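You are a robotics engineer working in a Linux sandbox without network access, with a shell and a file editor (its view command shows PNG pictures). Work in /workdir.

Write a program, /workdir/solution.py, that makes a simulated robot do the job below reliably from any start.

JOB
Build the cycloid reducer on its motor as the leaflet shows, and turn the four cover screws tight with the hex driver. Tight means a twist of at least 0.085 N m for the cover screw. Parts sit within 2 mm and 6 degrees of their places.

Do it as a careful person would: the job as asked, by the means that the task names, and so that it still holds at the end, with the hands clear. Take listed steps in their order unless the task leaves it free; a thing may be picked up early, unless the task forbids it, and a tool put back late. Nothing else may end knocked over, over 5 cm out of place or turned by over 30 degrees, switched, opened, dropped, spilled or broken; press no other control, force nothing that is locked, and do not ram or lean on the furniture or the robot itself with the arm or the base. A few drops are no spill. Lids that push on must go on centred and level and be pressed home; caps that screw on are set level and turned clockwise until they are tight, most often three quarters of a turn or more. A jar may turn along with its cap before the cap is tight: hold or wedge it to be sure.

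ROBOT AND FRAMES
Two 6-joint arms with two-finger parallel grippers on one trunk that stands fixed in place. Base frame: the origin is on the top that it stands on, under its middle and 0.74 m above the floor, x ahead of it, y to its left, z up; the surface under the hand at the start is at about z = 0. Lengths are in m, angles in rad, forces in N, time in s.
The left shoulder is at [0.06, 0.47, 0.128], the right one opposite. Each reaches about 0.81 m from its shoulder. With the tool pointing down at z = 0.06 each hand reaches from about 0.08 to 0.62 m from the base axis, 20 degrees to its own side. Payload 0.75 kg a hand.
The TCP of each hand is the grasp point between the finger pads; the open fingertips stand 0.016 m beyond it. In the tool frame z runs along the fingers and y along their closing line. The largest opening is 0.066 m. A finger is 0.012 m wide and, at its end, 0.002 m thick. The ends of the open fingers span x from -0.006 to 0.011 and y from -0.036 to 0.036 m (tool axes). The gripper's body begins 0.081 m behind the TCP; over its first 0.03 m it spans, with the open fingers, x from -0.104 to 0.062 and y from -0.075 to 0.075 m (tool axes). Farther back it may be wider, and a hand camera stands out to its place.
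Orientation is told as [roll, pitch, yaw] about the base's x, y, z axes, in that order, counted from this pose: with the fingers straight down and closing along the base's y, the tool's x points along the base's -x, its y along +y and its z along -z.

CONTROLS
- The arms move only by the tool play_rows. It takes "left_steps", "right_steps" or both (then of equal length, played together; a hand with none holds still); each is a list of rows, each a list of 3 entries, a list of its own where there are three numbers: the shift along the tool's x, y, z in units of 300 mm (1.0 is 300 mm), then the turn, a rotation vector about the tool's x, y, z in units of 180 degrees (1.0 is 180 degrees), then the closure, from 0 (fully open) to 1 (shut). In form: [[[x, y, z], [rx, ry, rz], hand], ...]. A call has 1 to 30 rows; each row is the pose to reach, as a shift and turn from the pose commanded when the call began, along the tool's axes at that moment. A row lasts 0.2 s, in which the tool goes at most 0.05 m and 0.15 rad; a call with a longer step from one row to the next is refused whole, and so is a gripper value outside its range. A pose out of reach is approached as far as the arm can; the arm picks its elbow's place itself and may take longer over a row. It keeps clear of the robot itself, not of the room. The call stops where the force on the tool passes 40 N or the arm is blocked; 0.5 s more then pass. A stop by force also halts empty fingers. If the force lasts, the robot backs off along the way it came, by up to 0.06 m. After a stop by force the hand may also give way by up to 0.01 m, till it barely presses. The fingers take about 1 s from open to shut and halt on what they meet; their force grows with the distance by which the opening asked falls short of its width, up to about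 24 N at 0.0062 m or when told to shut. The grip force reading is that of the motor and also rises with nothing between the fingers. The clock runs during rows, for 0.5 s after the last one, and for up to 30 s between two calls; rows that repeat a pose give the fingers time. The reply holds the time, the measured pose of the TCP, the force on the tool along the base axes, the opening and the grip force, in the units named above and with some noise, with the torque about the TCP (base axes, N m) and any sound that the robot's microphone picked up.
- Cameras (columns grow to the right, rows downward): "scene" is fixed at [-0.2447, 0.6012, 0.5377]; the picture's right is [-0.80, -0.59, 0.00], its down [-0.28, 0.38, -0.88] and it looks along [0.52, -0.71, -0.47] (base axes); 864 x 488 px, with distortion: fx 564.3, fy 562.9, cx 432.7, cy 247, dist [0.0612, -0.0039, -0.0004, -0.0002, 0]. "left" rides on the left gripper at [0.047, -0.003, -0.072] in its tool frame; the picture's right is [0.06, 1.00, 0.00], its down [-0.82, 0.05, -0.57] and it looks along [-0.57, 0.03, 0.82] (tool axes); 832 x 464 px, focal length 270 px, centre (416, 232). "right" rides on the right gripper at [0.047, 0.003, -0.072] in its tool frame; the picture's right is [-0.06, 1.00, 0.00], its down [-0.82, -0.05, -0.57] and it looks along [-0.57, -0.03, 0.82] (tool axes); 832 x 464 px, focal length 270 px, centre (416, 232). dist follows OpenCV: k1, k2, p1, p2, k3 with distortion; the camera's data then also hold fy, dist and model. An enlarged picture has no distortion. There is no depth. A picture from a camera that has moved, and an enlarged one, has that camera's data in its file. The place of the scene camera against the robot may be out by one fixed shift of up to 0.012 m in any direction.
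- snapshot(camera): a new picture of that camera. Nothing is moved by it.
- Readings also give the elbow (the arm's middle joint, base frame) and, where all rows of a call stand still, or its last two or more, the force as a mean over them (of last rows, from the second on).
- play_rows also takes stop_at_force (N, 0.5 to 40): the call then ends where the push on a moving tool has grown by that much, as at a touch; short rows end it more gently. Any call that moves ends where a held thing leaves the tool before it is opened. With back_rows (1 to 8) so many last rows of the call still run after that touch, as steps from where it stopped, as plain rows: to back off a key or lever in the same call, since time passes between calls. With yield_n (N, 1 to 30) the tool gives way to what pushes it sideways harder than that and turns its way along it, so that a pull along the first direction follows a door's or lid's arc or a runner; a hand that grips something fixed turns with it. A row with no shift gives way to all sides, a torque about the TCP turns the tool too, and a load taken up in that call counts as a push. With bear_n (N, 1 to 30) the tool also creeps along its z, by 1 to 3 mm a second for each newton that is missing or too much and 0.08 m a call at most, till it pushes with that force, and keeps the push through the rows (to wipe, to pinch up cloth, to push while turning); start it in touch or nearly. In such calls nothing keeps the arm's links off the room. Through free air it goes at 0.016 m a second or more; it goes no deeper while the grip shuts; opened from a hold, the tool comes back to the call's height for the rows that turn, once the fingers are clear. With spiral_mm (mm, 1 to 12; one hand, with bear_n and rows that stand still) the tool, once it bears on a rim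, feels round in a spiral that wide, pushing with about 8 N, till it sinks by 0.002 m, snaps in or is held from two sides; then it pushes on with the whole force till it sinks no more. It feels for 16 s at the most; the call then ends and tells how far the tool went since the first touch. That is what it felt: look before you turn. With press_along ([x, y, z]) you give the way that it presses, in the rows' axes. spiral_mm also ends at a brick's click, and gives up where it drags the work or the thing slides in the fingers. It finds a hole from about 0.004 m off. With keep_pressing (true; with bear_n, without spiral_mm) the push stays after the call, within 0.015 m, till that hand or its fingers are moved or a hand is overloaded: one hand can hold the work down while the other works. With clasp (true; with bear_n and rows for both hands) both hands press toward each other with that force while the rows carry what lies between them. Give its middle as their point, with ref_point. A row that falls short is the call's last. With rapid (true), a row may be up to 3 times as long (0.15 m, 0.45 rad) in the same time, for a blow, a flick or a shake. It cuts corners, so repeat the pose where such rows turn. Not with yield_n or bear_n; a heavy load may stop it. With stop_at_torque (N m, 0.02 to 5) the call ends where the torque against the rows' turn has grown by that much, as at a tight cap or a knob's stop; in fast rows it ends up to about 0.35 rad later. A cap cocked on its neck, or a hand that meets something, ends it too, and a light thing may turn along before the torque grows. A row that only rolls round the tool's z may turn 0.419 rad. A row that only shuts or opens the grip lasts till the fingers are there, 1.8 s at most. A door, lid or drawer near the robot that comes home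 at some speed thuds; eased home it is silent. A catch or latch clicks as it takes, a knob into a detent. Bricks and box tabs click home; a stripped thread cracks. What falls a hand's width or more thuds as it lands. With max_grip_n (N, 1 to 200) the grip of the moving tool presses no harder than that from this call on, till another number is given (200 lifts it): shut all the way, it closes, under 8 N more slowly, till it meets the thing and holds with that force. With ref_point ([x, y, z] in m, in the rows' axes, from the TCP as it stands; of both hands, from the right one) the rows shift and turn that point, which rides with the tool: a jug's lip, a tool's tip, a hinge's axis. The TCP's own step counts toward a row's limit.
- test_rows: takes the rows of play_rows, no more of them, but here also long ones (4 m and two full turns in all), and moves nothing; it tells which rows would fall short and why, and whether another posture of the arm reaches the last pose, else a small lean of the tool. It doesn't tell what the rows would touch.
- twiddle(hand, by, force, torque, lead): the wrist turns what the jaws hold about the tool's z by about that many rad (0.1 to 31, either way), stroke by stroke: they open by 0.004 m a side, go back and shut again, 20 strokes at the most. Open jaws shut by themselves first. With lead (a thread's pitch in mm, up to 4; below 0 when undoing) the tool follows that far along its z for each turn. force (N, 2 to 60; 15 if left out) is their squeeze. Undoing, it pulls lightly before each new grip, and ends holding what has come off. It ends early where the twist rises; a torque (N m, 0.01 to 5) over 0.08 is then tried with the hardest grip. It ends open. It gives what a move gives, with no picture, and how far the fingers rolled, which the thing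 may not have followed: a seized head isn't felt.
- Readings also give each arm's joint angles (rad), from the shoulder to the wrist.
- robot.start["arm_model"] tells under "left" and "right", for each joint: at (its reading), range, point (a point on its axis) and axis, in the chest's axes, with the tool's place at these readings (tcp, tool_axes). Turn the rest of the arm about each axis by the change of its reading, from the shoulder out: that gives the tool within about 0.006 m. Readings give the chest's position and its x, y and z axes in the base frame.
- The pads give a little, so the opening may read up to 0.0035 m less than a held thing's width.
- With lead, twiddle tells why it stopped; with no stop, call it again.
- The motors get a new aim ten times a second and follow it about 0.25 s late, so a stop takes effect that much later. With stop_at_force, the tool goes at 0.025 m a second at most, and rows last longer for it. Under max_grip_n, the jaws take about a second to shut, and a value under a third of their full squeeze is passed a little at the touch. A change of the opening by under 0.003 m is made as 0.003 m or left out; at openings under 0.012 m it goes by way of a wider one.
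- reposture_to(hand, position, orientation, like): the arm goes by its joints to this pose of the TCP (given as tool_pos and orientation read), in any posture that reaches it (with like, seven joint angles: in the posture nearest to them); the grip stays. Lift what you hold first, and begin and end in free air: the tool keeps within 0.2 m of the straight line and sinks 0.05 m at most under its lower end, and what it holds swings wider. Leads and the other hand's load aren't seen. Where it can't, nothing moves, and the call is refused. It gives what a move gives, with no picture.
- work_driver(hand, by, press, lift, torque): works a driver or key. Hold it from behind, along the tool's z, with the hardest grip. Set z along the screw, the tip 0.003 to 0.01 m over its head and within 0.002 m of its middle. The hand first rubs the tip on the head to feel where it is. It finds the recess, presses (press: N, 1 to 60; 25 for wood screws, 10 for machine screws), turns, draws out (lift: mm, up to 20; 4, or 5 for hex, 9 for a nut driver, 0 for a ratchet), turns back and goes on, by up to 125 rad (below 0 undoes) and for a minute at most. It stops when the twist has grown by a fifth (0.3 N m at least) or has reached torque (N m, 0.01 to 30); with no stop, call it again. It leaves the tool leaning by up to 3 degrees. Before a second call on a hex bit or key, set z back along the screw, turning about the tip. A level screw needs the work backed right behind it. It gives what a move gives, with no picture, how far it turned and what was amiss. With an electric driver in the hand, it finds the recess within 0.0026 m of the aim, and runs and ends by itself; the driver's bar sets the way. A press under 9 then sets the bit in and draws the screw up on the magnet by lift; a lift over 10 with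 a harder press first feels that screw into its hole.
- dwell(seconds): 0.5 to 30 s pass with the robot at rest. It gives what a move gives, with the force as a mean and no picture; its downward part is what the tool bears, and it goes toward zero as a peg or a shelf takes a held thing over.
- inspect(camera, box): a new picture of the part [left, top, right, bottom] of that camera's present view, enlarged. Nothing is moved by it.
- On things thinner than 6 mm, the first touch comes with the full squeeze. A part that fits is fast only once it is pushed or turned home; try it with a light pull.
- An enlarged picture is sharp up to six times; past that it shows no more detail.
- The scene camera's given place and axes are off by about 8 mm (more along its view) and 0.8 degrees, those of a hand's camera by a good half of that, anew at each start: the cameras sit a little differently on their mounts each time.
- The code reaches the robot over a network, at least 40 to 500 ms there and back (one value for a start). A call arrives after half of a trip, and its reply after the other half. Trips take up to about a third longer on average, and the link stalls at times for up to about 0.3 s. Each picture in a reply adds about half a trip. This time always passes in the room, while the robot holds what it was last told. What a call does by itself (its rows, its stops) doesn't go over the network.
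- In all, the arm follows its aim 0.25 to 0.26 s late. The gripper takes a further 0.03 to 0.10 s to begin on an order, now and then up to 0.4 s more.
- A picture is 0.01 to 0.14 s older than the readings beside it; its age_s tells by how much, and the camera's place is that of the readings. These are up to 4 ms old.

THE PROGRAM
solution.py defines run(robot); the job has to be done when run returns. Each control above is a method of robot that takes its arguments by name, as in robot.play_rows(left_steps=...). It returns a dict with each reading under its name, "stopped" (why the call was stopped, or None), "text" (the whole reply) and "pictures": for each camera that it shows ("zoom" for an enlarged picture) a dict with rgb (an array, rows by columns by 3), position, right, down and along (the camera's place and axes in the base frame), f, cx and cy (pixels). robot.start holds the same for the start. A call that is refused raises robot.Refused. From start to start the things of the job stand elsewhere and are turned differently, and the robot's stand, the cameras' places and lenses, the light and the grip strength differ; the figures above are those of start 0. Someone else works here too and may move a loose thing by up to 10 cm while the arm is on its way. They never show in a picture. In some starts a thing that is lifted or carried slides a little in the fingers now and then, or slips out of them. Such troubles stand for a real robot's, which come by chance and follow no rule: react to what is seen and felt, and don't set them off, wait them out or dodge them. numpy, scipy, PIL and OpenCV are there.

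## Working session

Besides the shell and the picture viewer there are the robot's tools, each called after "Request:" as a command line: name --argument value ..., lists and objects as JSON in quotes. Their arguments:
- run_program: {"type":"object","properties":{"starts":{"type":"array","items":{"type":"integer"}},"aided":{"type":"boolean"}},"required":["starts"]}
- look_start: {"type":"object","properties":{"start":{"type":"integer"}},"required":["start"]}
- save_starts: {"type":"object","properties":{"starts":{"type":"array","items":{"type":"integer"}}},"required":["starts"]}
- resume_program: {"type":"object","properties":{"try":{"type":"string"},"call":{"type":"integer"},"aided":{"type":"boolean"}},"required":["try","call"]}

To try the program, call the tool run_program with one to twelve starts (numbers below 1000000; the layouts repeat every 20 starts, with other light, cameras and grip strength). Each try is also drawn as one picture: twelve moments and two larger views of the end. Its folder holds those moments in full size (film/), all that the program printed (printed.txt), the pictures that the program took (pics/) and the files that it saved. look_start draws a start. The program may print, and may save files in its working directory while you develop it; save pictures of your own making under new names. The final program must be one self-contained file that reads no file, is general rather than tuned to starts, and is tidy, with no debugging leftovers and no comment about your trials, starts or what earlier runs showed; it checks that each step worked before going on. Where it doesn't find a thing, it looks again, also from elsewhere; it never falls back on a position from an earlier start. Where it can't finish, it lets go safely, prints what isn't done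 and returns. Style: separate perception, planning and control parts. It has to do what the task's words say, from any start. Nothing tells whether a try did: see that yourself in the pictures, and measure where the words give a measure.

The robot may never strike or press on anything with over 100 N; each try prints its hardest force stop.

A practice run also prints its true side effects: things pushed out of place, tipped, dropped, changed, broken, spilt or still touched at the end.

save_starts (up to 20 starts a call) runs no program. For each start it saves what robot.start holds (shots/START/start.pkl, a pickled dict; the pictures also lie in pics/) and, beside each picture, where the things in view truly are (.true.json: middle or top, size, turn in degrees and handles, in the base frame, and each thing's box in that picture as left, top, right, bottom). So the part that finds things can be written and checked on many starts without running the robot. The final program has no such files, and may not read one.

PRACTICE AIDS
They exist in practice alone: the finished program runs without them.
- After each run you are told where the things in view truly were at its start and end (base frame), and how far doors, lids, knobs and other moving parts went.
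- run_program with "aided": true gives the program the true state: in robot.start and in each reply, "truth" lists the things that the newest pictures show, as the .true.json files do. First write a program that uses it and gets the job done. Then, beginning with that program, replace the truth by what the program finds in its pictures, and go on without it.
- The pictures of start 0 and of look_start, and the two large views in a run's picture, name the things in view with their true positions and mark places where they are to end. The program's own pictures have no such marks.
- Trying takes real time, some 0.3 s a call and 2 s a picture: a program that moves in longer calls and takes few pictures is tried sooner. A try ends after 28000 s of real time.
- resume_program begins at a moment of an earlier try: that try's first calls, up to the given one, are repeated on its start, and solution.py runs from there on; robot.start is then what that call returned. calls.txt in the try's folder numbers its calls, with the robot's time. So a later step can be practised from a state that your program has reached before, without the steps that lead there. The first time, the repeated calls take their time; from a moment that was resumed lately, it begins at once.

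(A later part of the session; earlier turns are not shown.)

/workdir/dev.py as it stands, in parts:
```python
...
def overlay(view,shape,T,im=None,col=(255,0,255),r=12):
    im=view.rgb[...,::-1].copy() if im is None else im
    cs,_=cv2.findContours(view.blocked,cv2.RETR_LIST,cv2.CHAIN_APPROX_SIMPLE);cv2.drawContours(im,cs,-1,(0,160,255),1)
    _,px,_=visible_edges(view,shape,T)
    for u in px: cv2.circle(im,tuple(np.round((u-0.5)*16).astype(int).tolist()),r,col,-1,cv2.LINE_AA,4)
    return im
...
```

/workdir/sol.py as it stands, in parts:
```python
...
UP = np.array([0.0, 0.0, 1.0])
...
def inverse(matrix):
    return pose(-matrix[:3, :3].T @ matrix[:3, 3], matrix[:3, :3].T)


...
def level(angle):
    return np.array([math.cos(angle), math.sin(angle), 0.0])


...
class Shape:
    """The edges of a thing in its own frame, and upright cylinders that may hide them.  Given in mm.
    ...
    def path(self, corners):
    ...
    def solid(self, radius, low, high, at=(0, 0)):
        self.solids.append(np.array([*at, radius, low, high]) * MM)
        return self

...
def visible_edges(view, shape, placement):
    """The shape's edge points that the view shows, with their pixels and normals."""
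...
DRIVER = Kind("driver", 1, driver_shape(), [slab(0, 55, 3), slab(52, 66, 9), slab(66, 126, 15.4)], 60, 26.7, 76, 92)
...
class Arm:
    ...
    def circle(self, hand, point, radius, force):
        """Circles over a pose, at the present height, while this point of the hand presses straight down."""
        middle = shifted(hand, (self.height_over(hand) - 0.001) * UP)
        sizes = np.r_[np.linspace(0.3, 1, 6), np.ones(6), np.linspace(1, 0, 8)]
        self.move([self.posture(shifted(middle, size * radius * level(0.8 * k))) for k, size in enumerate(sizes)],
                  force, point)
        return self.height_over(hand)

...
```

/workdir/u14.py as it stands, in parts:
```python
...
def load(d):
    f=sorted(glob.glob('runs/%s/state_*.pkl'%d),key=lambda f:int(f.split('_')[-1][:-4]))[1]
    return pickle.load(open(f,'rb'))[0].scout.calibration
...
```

View /workdir/v/m.png

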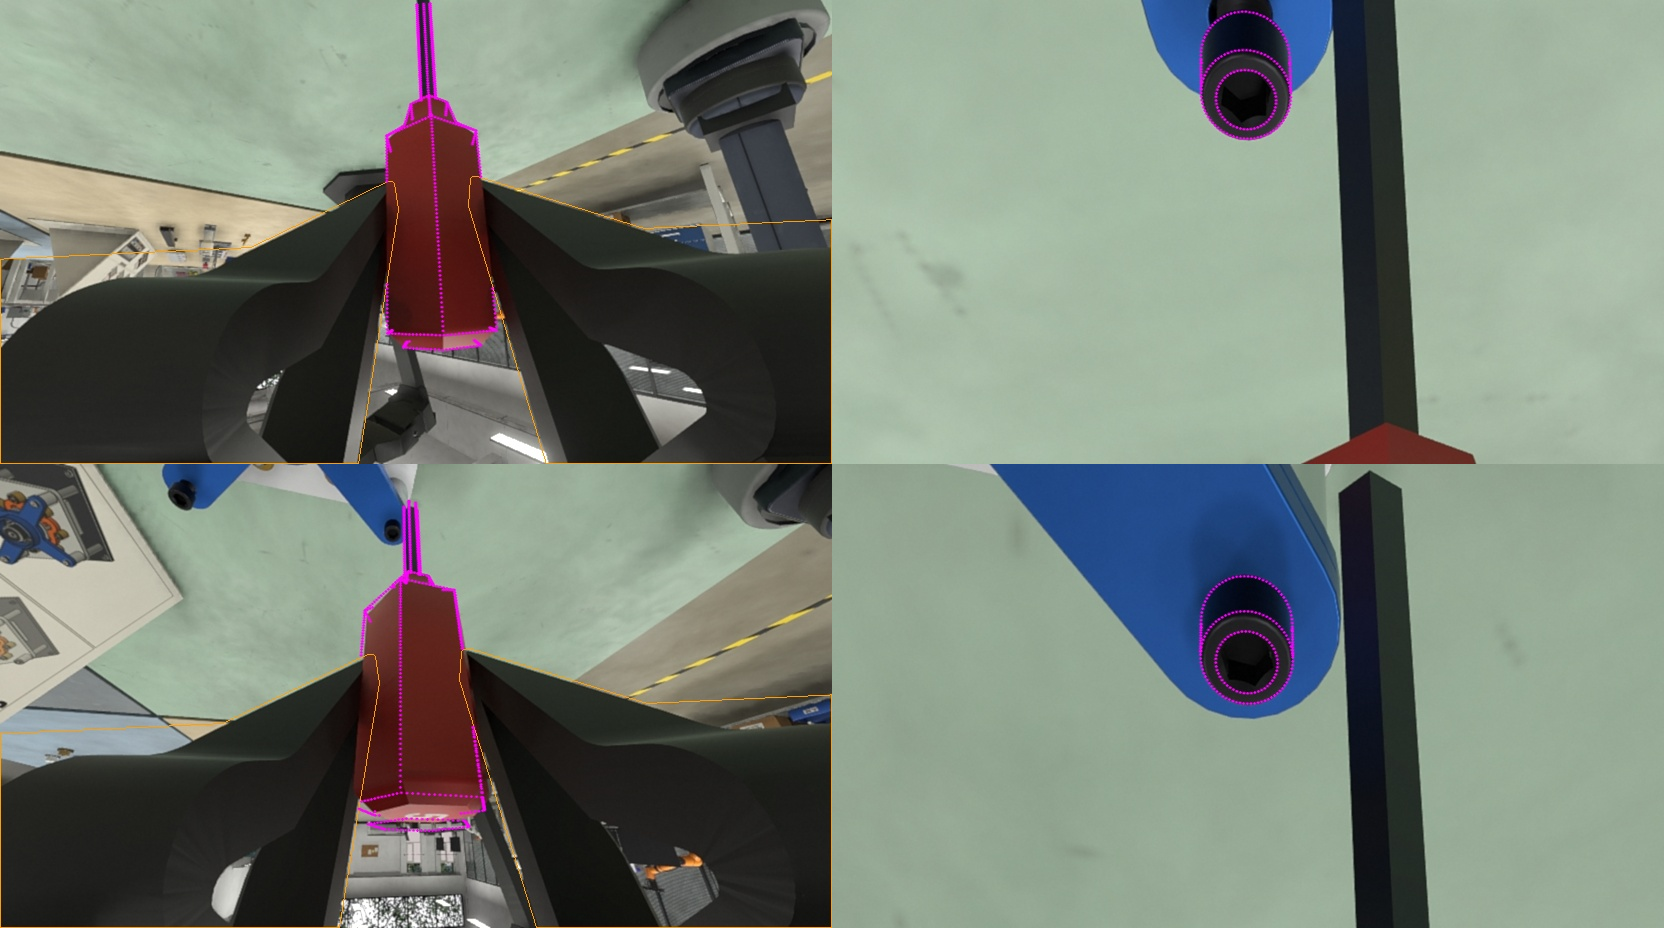

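```bash
cd /workdir; L=runs/052_start7/log.txt; grep TEXT $L | cut -c1-330; grep -h -m3 -i "torque grew" runs/03[78]*/printed.txt runs/03[78]*/log.txt 2>/dev/null | cut -c1-300; awk -F'[][ ]' '$2>=663 && $2<=713' $L | cut -c1-140; awk -F'[][ ]' '$2>=1108 && $2<=1122' $L | cut -c1-140; grep "take right driver" $L
```

```text
[1123 1684s]   TEXT play_rows stopped in row 7 (right hand): the torque grew by the amount asked; the commanded pose is now the measured one
   TEXT ['stopped in row 7 (right hand): the torque grew by the amount asked; the commanded pose is now the measured one'] err [ -0.07  -0.48 -17.48  -1.84   0.49   0.  ] [217.2 123.3 180.7]
stopped in row 7 (right hand): the torque grew by the amount asked; the commanded pose is now the measured one [(0.099, -71.0, 0)]
[663 938s]  insert right lean 42
[664 938s]   105_held_screw 0.95/204 [ 0.4 -0.4 -1.6 -1.2  0.7 -0. ] true-err [-4.9 -2.5 -1.2] tilt 2 0.1s
[665 938s]   106_assembly 0.61/839 [-1.1  0.4 -0.1 -0.1  0.4 -0.3]  0.5s
[668 941s]   sink -> [-0.1 -0.6 -0.7  0.   0.1 -0.3] trim [-0.3 -0.2  0. ]
[671 945s]   lower -> [ 0.2  0.2  8.4 -0.  -0.7 -0.2] F[-0.4, 7.8, 11.2]
[673 946s]   107_held_screw 0.94/207 [-0.2  0.   0.1  0.2  1.3  0.1] true-err [-4.1 -2.1 -1. ] tilt 1 0.1s
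[674 946s]   108_assembly 0.60/868 [-1.1  0.3  0.3 -0.   0.5 -0.2]  0.4s
[677 950s]   sink -> [-0.2  0.1  0.3 -0.2  0.  -0.1] trim [-0.4  0.4 -1.8]
[680 954s]   lower -> [ 0.3  1.3  8.  -0.  -1.1  0.2] F[-1.2, 7.5, 14.5]
[682 955s]   109_held_screw 0.93/209 [-0.2  0.1  0.1  0.6  1.   0. ] true-err [-4.9 -2.4 -0.9] tilt 1 0.1s
[683 955s]   110_assembly 0.58/860 [-1.3  0.3  0.3 -0.   0.4 -0.3]  0.5s
[686 958s]   sink -> [-1.2  0.7  0.6  0.3  0.2 -0.3] trim [-0.   0.6  1.4]
[689 962s]   lower -> [-0.5  0.9  8.2  0.1 -0.5  0.5] F[-0.9, 2.6, 9.8]
[691 963s]   111_held_screw 0.93/210 [-0.1  0.   0.   0.3  0.4  0.1] true-err [-4.3 -2.5 -1.4] tilt 0 0.1s
[692 963s]   112_assembly 0.58/869 [-1.3  0.2  0.2  0.   0.5 -0.2]  0.4s
[695 967s]   sink -> [-0.2  0.3 -0.5  0.2 -0.1  0.2] trim [-0.4 -0.2  0.8]
[698 971s]   lower -> [-0.4  0.3  8.1 -0.1 -0.6  0.3] F[-0.8, 5.7, 9.5]
[700 972s]   113_held_screw 0.91/211 [-0.1  0.  -0.   0.2  0.6  0. ] true-err [-4.6 -1.7 -1.5] tilt 1 0.1s
[701 972s]   114_assembly 0.59/863 [-1.1  0.4  0.4 -0.   0.4 -0.2]  0.4s
[704 976s]   sink -> [-0.6 -0.8 -1.5 -0.3 -0.2 -0. ] trim [ 0.2 -0.2  1.8]
[709 982s]   lower -> [ 0.2 -0.4 -0.4  0.  -0.2 -0.1] F[-0.1, 2.8, 2.9]
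[713 985s]  115_seated_screw 0.98/190 [ 0.1 -0.2 -2.4  0.3  0.7 -0. ] true-err [-4.8 -2.  -1.6] tilt 0 0.1s
[713 985s] tighten ===== 4 left
[1108 1661s]  177_seated_screw 0.88/193 [ 0.1  0.   0.4 -0.6  0.   0. ] true-err [-3.6 -2.4  0.1] tilt 0 0.1s
[1112 1666s]   sink -> [-0.4  0.6 -2.5 -0.1 -0.   0.1] trim [ 2.  -1.8  0.9]
[1113 1666s]   178_held_driver 0.72/589 [ 0.   0.1 -0.1 -0.1  0.  -0.2] true-err [-4.  -2.1  0.5] tilt 1 0.1s
[1116 1673s]  stroke -> 164>100 tip [-1.1  0.8 -1.3] True end 100  top 99.1 held [ 0.6 -1.1  0.  -0.5] T [0.099]
[1120 1678s]   sink -> [-1.1  0.4  0.6  0.3  0.1  0.3] trim [ 1.9 -2.   0.7]
[1121 1678s]   179_held_driver 0.75/588 [-0.3  0.9 -0.1  0.6  0.4  0.1] true-err [-3.8 -1.8 -0.8] tilt 2 0.1s
[716 992s]  take right driver at [ 282. -207.   66.] lean 42 cost 0.0
[863 1241s]  take right driver at [ 282. -207.   66.] lean 42 cost 0.0
[1076 1619s]  take right driver at [ 281. -207.   66.] lean 36 cost 0.0
```

```bash
cd /workdir; python3 - <<'E'
from dev import *
import glob
D='runs/052_start7/fits/'
n,a,k,P,tr=pickle.load(open(glob.glob(D+'175*.pkl')[0],'rb'));print(n)
_,a2,_,S,_=pickle.load(open(glob.glob(D+'177*.pkl')[0],'rb'))
v=a2[0];P=v.camera@inverse(a[0].camera)@P
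im=v.rgb[...,::-1].astype(float);im=(255*(im/255)**0.5).astype(np.uint8)
c=np.array([level(k*math.pi/3) for k in range(7)])
sh=Shape(0.4).path(2.89*c).solid(2.45,0,52)
for q in c[:6]: sh.path([2.89*q+h*UP for h in (0,20)])
A=cv2.resize(overlay(v,sh,P,im,r=8)[:250,400:700],None,fx=2,fy=2)
v=a[0];im=v.rgb[...,::-1].astype(float);im=(255*(im/255)**0.5).astype(np.uint8);im=cv2.resize(im[:125,340:490],None,fx=4,fy=4,interpolation=cv2.INTER_CUBIC)
P=pickle.load(open(glob.glob(D+'175*.pkl')[0],'rb'))[3]
for u in visible_edges(v,DRIVER.shape,P)[1]: cv2.circle(im,tuple(((u-(340,0))*4).astype(int).tolist()),1,(255,0,255),-1)
cv2.imwrite('v/m.png',np.hstack([A,im]))
E
```

```text
fit_held
```

View /workdir/v/m.png

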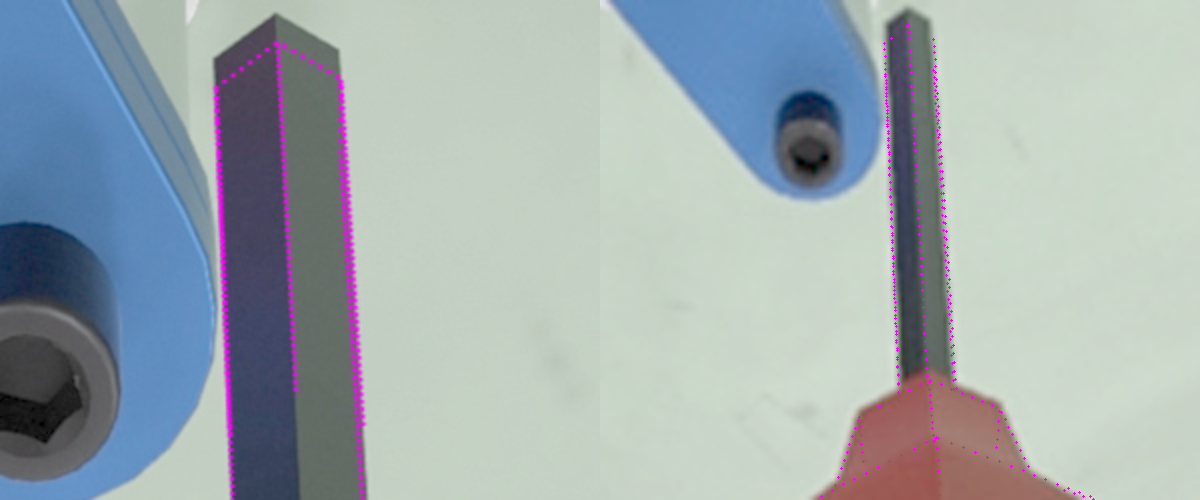

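```bash
cd /workdir && wc -l src/*.py && cat src/i_drive.py src/e4_drive.py
```

```text
   118 src/a_math.py
   259 src/b_vision.py
   150 src/c1_parts.py
   161 src/c2_spot.py
    72 src/c3_fit.py
    75 src/d_chain.py
    46 src/d_chain2.py
   123 src/e1_plan.py
   120 src/e2_scene.py
   204 src/e3_grasp.py
    52 src/e4_drive.py
   177 src/f_arm.py
   150 src/g_cell.py
   142 src/h_fit.py
   133 src/i_drive.py
    86 src/z_run.py
  2068 total
# ======================================================================================
# Control: driving the screws
# ======================================================================================

THREAD_PITCH = 1.0 * MM
TIGHT_TORQUE = 0.15

# Where the bit's tip was once it was set, whether it sat in the socket while turning, the yaw that
# it reached, and whether the twist stopped it there.
Stroke = collections.namedtuple("Stroke", "tip engaged yaw stopped")


class Driver:
    """Works the hex driver stroke by stroke."""

    def __init__(self, cell, scout, fitter):
        self.cell, self.scene, self.scout, self.fitter = cell, cell.scene, scout, fitter
        self.first_hold = None

    @property
    def arm(self):
        return next((arm for arm in self.cell.arms if arm.load and arm.load.kind is DRIVER), None)

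    def slipped(self):
        moved = inverse(self.first_hold) @ self.arm.held
        return angle_between(moved[:3, 2], UP) > 7 * DEG or abs(moved[2, 3]) > 0.012

    def span(self, screw):
        return stroke_span(self.scene.obstacles(self.scene.tool), self.arm.chain, self.arm.held, screw.top)

    def equip(self, screws):
        """Sees to it that an arm holds the driver in a way that suits the first of these screws."""
        if self.arm and (self.slipped() or not self.span(screws[0])):
            self.stow()
        if not self.arm:
            tool, heads, arms = self.scene.tool, [screw.top for screw in screws], self.cell.arms
            self.scout.observe(sorted(arms, key=lambda arm: norm(arm.chain.shoulder - tool.middle)), tool)
            plan = plan_driver(self.scene.obstacles(tool), arms, tool.pose, heads, self.cell.setbacks)
            if plan.arm is None:
                raise Trouble("no way to bring the driver to the screw")
            self.first_hold = inverse(plan.grasp.hand)
            self.fitter.take(plan.arm, tool, plan.grasp)
            self.scout.check_hold(plan.arm)
            self.first_hold = plan.arm.held

    def stow(self):
        """Puts the driver back into its stand as it stood."""
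        arm, tool, home = self.arm, self.scene.tool, self.scene.tool.pose
        self.cell.go(arm, arm.posture(shifted(home, (STAND_DEPTH + CLEAR) * UP) @ inverse(arm.held)))
        self.fitter.insert(arm, lambda: home, STAND_DEPTH, 0.004)
        self.fitter.release(arm)
        self.fitter.check_seat(arm, tool, home, [0])

    def sight(self, screw, yaw):
        """Measures a screw's head from beside the driver; gives its top, and its height over the tight place."""
        arm, motor = self.arm, self.scene.fixtures["motor"]
        hand = pose(screw.top, rot_z(yaw)) @ inverse(arm.held)
        ahead = unit((screw.top - apply(hand, arm.mount[:3, 3])) * (1, 1, 0))
        self.cell.go(arm, arm.posture(shifted(hand, 0.022 * UP - 0.03 * ahead + 0.014 * np.cross(UP, ahead))))
        self.scout.check_hold(arm)
        place = pose([*apply(inverse(motor), screw.top)[:2], TIGHT_HEIGHT])
        tight = self.scout.sight(arm, place)
        fit = fit_seated(arm.look(screw.top, 0.02), SCREW, tight, np.arange(0, 0.008, 0.0015))
        if fit.share < 0.35:
            raise Trouble("a screw's head is not to be seen")
        height = fit.pose[2, 3] - tight[2, 3]
        screw.pose = motor @ shifted(place, height * UP)
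        return apply(fit.pose, SCREW.height * UP), height

    def postures(self, top, stations, held=None):
        """For each (yaw, height of the tip over the head), the arm's joint angles."""
        grasp = inverse(self.arm.held if held is None else held)
        return [self.arm.posture(pose(top + height * UP, rot_z(yaw)) @ grasp) for yaw, height in stations]

    def stroke(self, top, start, end):
        """Sets the bit into the socket, turns it clockwise from start toward end and draws it out."""
        arm = self.arm
        arm.sink(pose(top, rot_z(start)) @ inverse(arm.held), 0.004)
        self.scout.check_hold(arm)
        bit, arm.sought = arm.held[:3, 3], arm.angles
        stations = [(start, z * MM) for z in (3, 1, -1, -2, -2)] + [(start + a * DEG, -2 * MM) for a in (0, 3, 1, -2, -5)]
        arm.move(self.postures(top, stations), np.r_[0, 0, 0, 3, 7, [10] * 5], bit)
        tip = apply(arm.hand, bit)
        inside = top[2] - tip[2] > 0.002
        held = straightened(arm.held, self.first_hold, 0.4) if inside else arm.held
        yaws, stopped = np.linspace(start - 5 * DEG, end, math.ceil((start - end) / 0.12))[1:], False
        try:
            arm.move(self.postures(top, [(yaw, -2 * MM) for yaw in yaws], held), 6 if inside else 10, bit,
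                     stop_at_torque=TIGHT_TORQUE)
        except Stopped as stop:
            if "torque" not in str(stop):
                raise
            middle = (start + end) / 2
            end, stopped = middle + wrap(heading((arm.hand @ held)[:3, 0]) - middle), True
        engaged = top[2] - apply(arm.hand, bit)[2] > 0.002
        arm.move(self.postures(top, [(end + 2 * DEG, z * MM) for z in (-2, -2, 2, 6, 10, 14)]), np.r_[4, [0] * 5], bit)
        return Stroke(tip, engaged, end, stopped)

    def work(self, top, low, high):
        """Makes strokes between these yaws for as long as that goes well; True once the twist has stopped two in a row."""
        self.cell.go(self.arm, self.postures(top, [(high, 0.016)])[0])
        start, stops, misses = high, 0, 0
        for _ in range(45):
            stroke = self.stroke(top + MISSES[misses], start, low)
            if stroke.engaged:
                stops, misses = stops + 1 if stroke.stopped else 0, 0
                drawn = 0.4 * (stroke.tip - top) * (1, 1, 0) if top[2] - stroke.tip[2] > 0.001 else 0
                top = top + drawn - (start - stroke.yaw) / (2 * math.pi) * THREAD_PITCH * UP
            else:
                misses += 1
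            if stops == 2 or misses == 5 or self.slipped():
                break
            start = high - (high - stroke.yaw - 4 * DEG) % SIXTH
            yaws = np.linspace(stroke.yaw, start, math.ceil(abs(start - stroke.yaw) / 0.135) + 1)
            self.arm.move(self.postures(top, [(yaw, 0.015) for yaw in yaws]))
        return stops == 2

    def tighten(self, screws):
        """Turns the first of these screws till the twist stops the hand and the head is seen to be down."""
        screw, stopped = screws[0], False
        for _ in range(8):
            self.equip(screws)
            span = self.span(screw)
            if not span:
                raise Trouble("no room to turn the driver")
            top, height = self.sight(screw, span[1])
            if stopped and height < 0.0012:
                screw.tight = True
                return
            stopped = self.work(top, *span)
        raise Trouble("a screw does not get tight")


# ======================================================================================
# Planning: the driver's grasp and its strokes
# ======================================================================================

SIXTH = 60 * DEG


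def driver_grasp(yaw, lean):
    """The hand in the driver's frame, on two flats of the handle, with the camera on the lower side."""
    rotation = hand_rotation(yaw, -lean)
    return pose(DRIVER.hold * UP - rotation @ HANDLE_PAD, rotation)


def straightened(held, straight, share):
    """The driver's pose in the hand, swung part of the way back to a former direction about the fingers' hold."""
    return turned(held, HANDLE_PAD, share * rot_vector(turn_onto(held[:3, 2], straight[:3, 2])))


def stroke_span(obstacles, chain, held, head):
    """The least and the greatest yaw of the widest stroke that the arm can make on this screw head, or None."""
    yaws = np.arange(120) * 6 * DEG
    postures = []
    for yaw in yaws[:60]:
        low, high = (chain.reach(pose(head + lift * UP, rot_z(yaw)) @ inverse(held)) for lift in (-0.004, 0.012))
        easy = max(strain(chain, low), strain(chain, high)) < 1.5
        postures.append(low if easy and obstacles.arm_gap(chain, low, DRIVER.width) > 0.012 else None)
    best, first = (0.0, 0.0), 0
    for k, (before, here) in enumerate(zip(postures * 2, (postures * 2)[1:]), 1):
        if before is None or here is None or np.abs(here - before).max() > 0.3:
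            first = k
        best = max(best, (yaws[first], yaws[k]), key=lambda span: span[1] - span[0])
    sixths = min(int((best[1] - best[0] - 14 * DEG) // SIXTH), 4)
    return tuple(sum(best) / 2 + way * (sixths * SIXTH + 5 * DEG) / 2 for way in (-1, 1)) if sixths > 0 else None


def plan_driver(obstacles, arms, placement, heads, setbacks):
    """The arm and grasp that serve the first of these screw heads, and the others as well as may be."""
    best = Plan()
    for arm in arms:
        for lean in np.array([15, 24, 30, 36, 42]) * DEG:
            hands = [driver_grasp(k * SIXTH, lean) for k in range(6)]
            costs = [approach_cost(obstacles, arm.chain, placement @ hand, DRIVER.width + PLAY, 0.07)
                     + setback_cost(setbacks, arm, placement @ hand) for hand in hands]
            if min(costs) < math.inf:
                hand = hands[np.argmin(costs)]
                strokes = [stroke_span(obstacles, arm.chain, inverse(hand), head) for head in heads]
                cost = min(costs) + sum(2 * (1 + lean) / (span[1] - span[0]) if span else 4 for span in strokes)
                if strokes[0] and cost < best.cost:
                    best = Plan(cost, arm, Grasp(hand, DRIVER.width, 0.0))
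    return best
```

```bash
cd /workdir && cat src/f_arm.py src/g_cell.py
```

```text
# ======================================================================================
# Control: one arm with its hand and camera
# ======================================================================================


class Trouble(Exception):
    """A step did not go as planned."""


class Stopped(Trouble):
    """The robot ended a move early."""


class Arm:
    """Moves one arm.  Poses are those of the real fingers; aim is the pose last commanded, as it is read.

    load is the thing in the fingers and held its pose in the hand's frame.
    """

    def __init__(self, robot, side):
        self.robot, self.side, self.chain = robot, side, Chain(side)
        self.note(robot.start)
        self.aim, self.sought, self.aim_known = self.chain.command(self.angles), self.angles, False
        self.closure, self.trim = 0.0, np.zeros(6)
        self.lens = View(robot.start["pictures"][side])
        self.mount = self.given_mount = inverse(self.reading) @ self.lens.camera
        self.load, self.held, self.parked = None, None, False

    def note(self, reply):
        turn = Rotation.from_euler("xyz", reply[self.side + "_orientation"]).as_matrix() @ FINGERS_DOWN
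        self.opening = reply[self.side + "_grip_width"]
        self.angles = np.delete(reply[self.side + "_joint angles"], 2)
        self.read(pose(reply[self.side + "_tool_pos"], turn))
        return reply

    def read(self, reading):
        angles = self.chain.angles(reading)
        self.reading, self.angles = reading, self.angles if angles is None else angles

    @property
    def hand(self):
        return self.chain.true_hand(self.angles)

    def posture(self, hand):
        angles = self.chain.reach(hand)
        if angles is None:
            raise Trouble("a pose is beyond the %s arm's reach" % self.side)
        return angles

    def play(self, aims, **options):
        """Commands these poses, in rows that are short enough."""
        rows = []
        for last, aim in zip([self.aim] + aims, aims):
            step = difference(aim, last)
            count = math.ceil(max(norm(step[:3]) / 0.048, norm(step[3:]) / 0.145, 1))
            rows += [between(last, aim, (k + 1) / count) for k in range(count)]
        while rows:
            twists = []
            while rows and len(twists) < 30 and (not twists or norm(twists[-1][3:]) < 2.6):
                last = rows.pop(0)
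                twists.append(pose_twist(inverse(self.aim) @ last))
            steps = [[(twist[:3] / 0.3).tolist(), (twist[3:] / math.pi).tolist(), self.closure] for twist in twists]
            reply = self.note(self.robot.play_rows(**{self.side + "_steps": steps}, **options))
            self.aim = last
            if reply["stopped"] or "out of reach" in reply["text"]:
                self.aim = self.reading if "now the measured" in reply["text"] else self.chain.command(self.angles)
                self.sought, self.aim_known = self.angles, False
                raise Stopped(reply["stopped"] or "the %s arm fell short" % self.side)

    def move(self, postures, press=0.0, point=(0, 0, 0), **options):
        """Goes through these joint angles row by row, making up for the joints' sag and friction."""
        aims = [self.chain.command(angles, np.clip((angles - earlier) / 0.002, -1, 1), force, point)
                for angles, earlier, force in zip(postures, [self.sought] * 3 + postures, press * np.ones(len(postures)))]
        self.sought, self.parked = postures[-1], False
        self.play([pose(aim[:3, 3] + self.trim[:3], rot(self.trim[3:]) @ aim[:3, :3]) for aim in aims], **options)

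    def renew_aim(self):
        """Orders the present pose outright, so that the commanded pose is known."""
        aim = self.chain.command(self.angles)
        turn = Rotation.from_matrix(aim[:3, :3] @ FINGERS_DOWN).as_euler("xyz")
        self.note(self.robot.reposture_to(hand=self.side, position=aim[:3, 3].tolist(), orientation=turn.tolist(),
                                          like=np.insert(self.angles, 2, 0).tolist()))
        self.aim, self.aim_known = aim, True

    def travel(self, obstacles, goal):
        """Goes to these joint angles round the obstacles."""
        if not self.aim_known:
            self.renew_aim()
        load = apply(self.held, self.load.kind.points) if self.load else None
        corners = plan_route(obstacles, self.chain, self.angles, goal, self.opening, load)
        if corners is None:
            raise Trouble("no clear way for the %s arm" % self.side)
        postures = [self.angles]
        for corner in corners:
            postures += row_steps(self.chain, postures[-1], corner) + [corner]
        self.sought, self.trim = self.angles, np.zeros(6)
        self.move(postures)

    def glide(self, hand, step=0.008, **options):
        """Goes straight to a pose, by at most this shift a row."""
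        start = self.chain.true_hand(self.sought)
        way = difference(hand, start)
        count = math.ceil(max(norm(way[:3]) / step, norm(way[3:]) / 0.1, 1) - 1e-6)
        self.move([self.posture(between(start, hand, (k + 1) / count)) for k in range(count)], **options)

    def rise(self, height):
        """Goes straight up, and toward the shoulder where the arm is too short for that."""
        self.glide(self.chain.true_hand(raised(self.chain, self.sought, height)))

    def sink(self, hand, height):
        """Comes down to this height over a pose by stages, and at each makes up for what the joints are off."""
        for extra, gain in ((0.009, 0.8), (0.004, 0.5), (0.0, 0.35)):
            goal = shifted(hand, (height + extra) * UP)
            self.sought = self.angles
            self.glide(goal, 0.003)
            self.trim += gain * difference(goal, self.hand)

    def height_over(self, hand):
        return self.hand[2, 3] - hand[2, 3]

    def lower(self, hand, beyond=0.0):
        """Goes down to a pose, or that much beyond, or till it meets something; gives the height that is left."""
        height = min(self.chain.true_hand(self.sought)[2, 3] - hand[2, 3], self.height_over(hand) + 0.001)
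        while True:
            height, before = max(height - 0.003, -beyond), self.height_over(hand)
            self.glide(shifted(hand, height * UP), 0.001)
            left = self.height_over(hand)
            if height == -beyond or left - height > (0.0033 if before - left < 0.0012 else 0.005):
                return left

    def circle(self, hand, point, radius, force):
        """Circles over a pose, at the present height, while this point of the hand presses straight down."""
        middle = shifted(hand, (self.height_over(hand) - 0.001) * UP)
        sizes = np.r_[np.linspace(0.3, 1, 6), np.ones(6), np.linspace(1, 0, 8)]
        self.move([self.posture(shifted(middle, size * radius * level(0.8 * k))) for k, size in enumerate(sizes)],
                  force, point)
        return self.height_over(hand)

    def push(self, hand, point, most):
        """Presses this point of the hand down toward a pose, the harder the less it gives."""
        force = 8
        with contextlib.suppress(Stopped):
            while force <= most:
                before = self.height_over(hand)
                self.glide(shifted(hand, max(before - 0.003, 0) * UP), 0.001, press=force, point=point)
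                force += 4 if before - self.height_over(hand) < 0.0015 else 0

    def grip(self, opening):
        closure = float(np.clip(1 - opening / FULL_OPENING, 0, 1))
        if closure != self.closure:
            self.closure = closure
            self.play([self.aim])

    def picture(self, box):
        view = View(self.robot.inspect(camera=self.side, box=[float(edge) for edge in box])["pictures"]["zoom"])
        self.read(view.camera @ inverse(self.given_mount))
        view.camera = self.hand @ self.mount
        block_fingers(view, self.hand, self.opening)
        return view

    def look(self, point, radius):
        """An enlarged picture of what lies within radius of this point."""
        local = apply(inverse(self.hand @ self.mount), point)
        size = np.array([self.lens.width, self.lens.height])
        half = size / 2 / np.clip(size[1] / 2 * local[2] ** 2 / norm(local) / radius / self.lens.f, 1, 6)
        middle = np.clip(self.lens.pixels(local), half, size - half)
        return self.picture([*(middle - half), *(middle + half)])

    def find_mount(self):
        """Finds the camera's seat on the hand from where it sees the open fingertips."""
        view = self.picture([187, 20, 645, 275.4])
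        fit = fit_fingers(view, self.hand, self.opening)
        if fit.share > 0.8:
            self.mount = inverse(fit.pose) @ view.camera
        return fit.share > 0.8


# ======================================================================================
# Control: both arms in the scene, and going to look at things
# ======================================================================================


class Cell:
    """Both arms, what they know of the scene, and the hand poses at which something went wrong."""

    def __init__(self, robot):
        self.arms = [Arm(robot, "left"), Arm(robot, "right")]
        self.scene, self.setbacks, self.active = Scene(), [], self.arms[0]

    def planner(self, thing):
        return Planner(self.scene, self.arms, thing, self.setbacks)

    def park(self, arm):
        if not arm.parked:
            self.active = arm
            home = pose([0.3, 0.44 * arm.chain.outward, 0.32], hand_rotation(0))
            arm.travel(self.scene.obstacles(arm.load), arm.posture(home))
            arm.parked = True

    def go(self, arm, angles):
        """Takes one arm to these joint angles, with the other out of its way."""
        self.park(self.arms[arm is self.arms[0]])
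        self.active = arm
        arm.travel(self.scene.obstacles(arm.load), angles)


class Scout:
    """Takes the cameras to where they see what is needed, and keeps the scene up to date."""

    WIDE = [187, 0, 645, 255.4]
    FAR_VIEWS = [(0, -0.2, 0.27), (0.8, -0.1, 0.27), (-0.8, -0.1, 0.27), (0, -0.5, 0.29)]
    NEAR_VIEWS = [(0, -0.6, 0.19), (0.7, -0.5, 0.2), (1.2, -0.6, 0.19), (1.6, 0, 0.19), (0.5, 0.3, 0.2), (0, 0, 0.17),
                  (-0.5, 0.3, 0.2), (-1.6, 0, 0.19), (-1.2, -0.6, 0.19), (-0.7, -0.5, 0.2)]

    def __init__(self, cell):
        self.cell, self.scene = cell, cell.scene
        self.calibration = Calibration([arm.chain for arm in cell.arms])
        self.surveys = 0

    def survey(self):
        """Pictures of the whole bench, each time from other places, as (arm, joint angles, view)."""
        aside, self.surveys = (0, 0.06, -0.03, 0.12)[self.surveys % 4], self.surveys + 1
        shots = []
        for arm in sorted(self.cell.arms, key=lambda arm: arm.parked):
            for angles in survey_postures(arm.chain, aside):
                self.cell.go(arm, angles)
                arm.grip(FULL_OPENING)
                view = arm.picture(self.WIDE)
                shots.append((arm, arm.angles, view))
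        return shots

    @staticmethod
    def views(shots):
        """The views, placed by what is known of the arms by now."""
        for arm, angles, view in shots:
            view.camera = arm.chain.true_hand(angles) @ arm.mount
        return [view for _, _, view in shots]

    def find_mount(self, arm):
        for x, y in ((0.3, 0.44), (0.24, 0.3), (0.34, 0.34), (0.2, 0.2), (0.3, 0.2)):
            self.cell.go(arm, arm.posture(pose([x, y * arm.chain.outward, 0.32], hand_rotation(0, 0.15))))
            if arm.find_mount():
                return
        raise Trouble("the %s camera doesn't make out its fingers" % arm.side)

    def calibrate(self, arm, motor, vantages):
        """Looks at the motor, believed to be at this pose, from several sides; tells how often it was made out."""
        shape, obstacles, before = motor_shape(), self.scene.obstacles(), self.calibration.count(arm.chain)
        for yaw, pitch, distance in vantages:
            rotation = hand_rotation(heading(motor[:3, 3] - arm.chain.shoulder) + yaw, pitch)
            angles = vantage(arm.chain, arm.mount, motor[:3, 3], rotation, distance)
            if strain(arm.chain, angles) < 0.5 and obstacles.arm_gap(arm.chain, angles, FULL_OPENING) > 0.015:
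                self.cell.go(arm, angles)
                reach, sweep = ((0.055, 6.2), (0.02, 0.2), (0.008, 0.1))[min(self.calibration.count(arm.chain), 2)]
                view = arm.look(motor[:3, 3], 0.067 + reach)
                fit = fit_motor(view, shape, motor, reach, sweep)
                if fit.share > 0.45:
                    self.calibration.add(arm.chain, arm.angles, fit)
                    motor = self.calibration.motor
        return self.calibration.count(arm.chain) - before

    def get_bearings(self):
        """Finds the cameras' seats, the arms' errors, the fixtures and the parts."""
        arms = self.cell.arms
        for arm in arms:
            self.find_mount(arm)
        for _ in range(4):
            shots = self.survey()
            for _, place in spot(self.views(shots), "motor")[:2]:
                for arm in sorted(arms, key=lambda arm: arm.parked):
                    if self.calibration.count(arm.chain) < 2:
                        known = self.calibration.motor
                        self.calibrate(arm, shifted(place, PLATE_HEIGHT * UP) if known is None else known, self.FAR_VIEWS)
            if all(self.calibration.count(arm.chain) for arm in arms) and self.scene.find_fixtures(self.views(shots)):
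                break
        else:
            raise Trouble("the motor, the driver, the rack or the leaflet was not found")
        self.scene.fixtures["motor"] = self.calibration.motor
        if not all([self.calibrate(arm, self.calibration.motor, self.NEAR_VIEWS) for arm in arms]):
            raise Trouble("the motor was not made out from close by")
        self.scene.fixtures["motor"] = self.calibration.motor
        self.scene.find_fixtures(self.views(shots))
        self.scene.find_parts(self.views(shots))

    def face(self, arms, point, distance, pitches):
        """Takes the first of these arms that can see the point to where it does."""
        for arm in arms:
            angles = choose_vantage(self.scene.obstacles(), arm, point, distance, pitches, self.cell.setbacks)
            if angles is not None:
                self.cell.go(arm, angles)
                arm.grip(FULL_OPENING)
                return arm
        raise Trouble("no clear view of [%.2f, %.2f]" % tuple(point[:2]))

    def observe(self, arms, thing):
        """Measures the pose of a thing that rests somewhere."""
        kind = thing.kind
        pitches = (-0.75, -0.6, -0.45) if kind in (FLANGE, DRIVER) else (0, -0.2, 0.2, -0.4, 0.4, -0.6)
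        top = apply(thing.pose, kind.points)[:, 2].max()
        arm = self.face(arms, np.array([*thing.middle[:2], top + MM]), 0.13 + 1.2 * min(kind.size, 0.05), pitches)
        fit = fit_fallen(arm.look(thing.middle, kind.size + 0.014), kind, thing.pose, 0.012)
        if fit.share < 0.55:
            raise Trouble("the %s is not where it was seen" % kind.name)
        thing.pose = shifted(fit.pose, max(-apply(fit.pose, kind.points)[:, 2].min(), 0) * UP)

    def check_hold(self, arm):
        """Measures how the load lies in the fingers."""
        kind = arm.load.kind
        view = arm.look(apply(arm.hand @ arm.held, kind.middle), kind.size + 0.008)
        for play in (1, 2.5):
            fit = fit_held(view, kind, arm.hand, arm.held, play)
            if fit.share > 0.7:
                break
        if fit.share < 0.5:
            raise Trouble("the %s does not lie in the fingers as it should" % kind.name)
        arm.held = inverse(arm.hand) @ fit.pose

    def sight(self, arm, seat):
        """The pose of a seat on the motor, as this arm finds it in its present posture."""
        motor = self.scene.fixtures["motor"]
        view = arm.look(apply(motor, seat[:3, 3]), 0.055)
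        for block in placed(arm.load.kind.slabs, arm.hand @ arm.held) if arm.load else ():
            view.block(view.project(slab_points([block])), view.f / 100)
        fit = fit_assembly(view, self.scene.assembly(), motor)
        return (fit.pose if fit.share > 0.4 and fit.count > 100 else motor) @ seat
```

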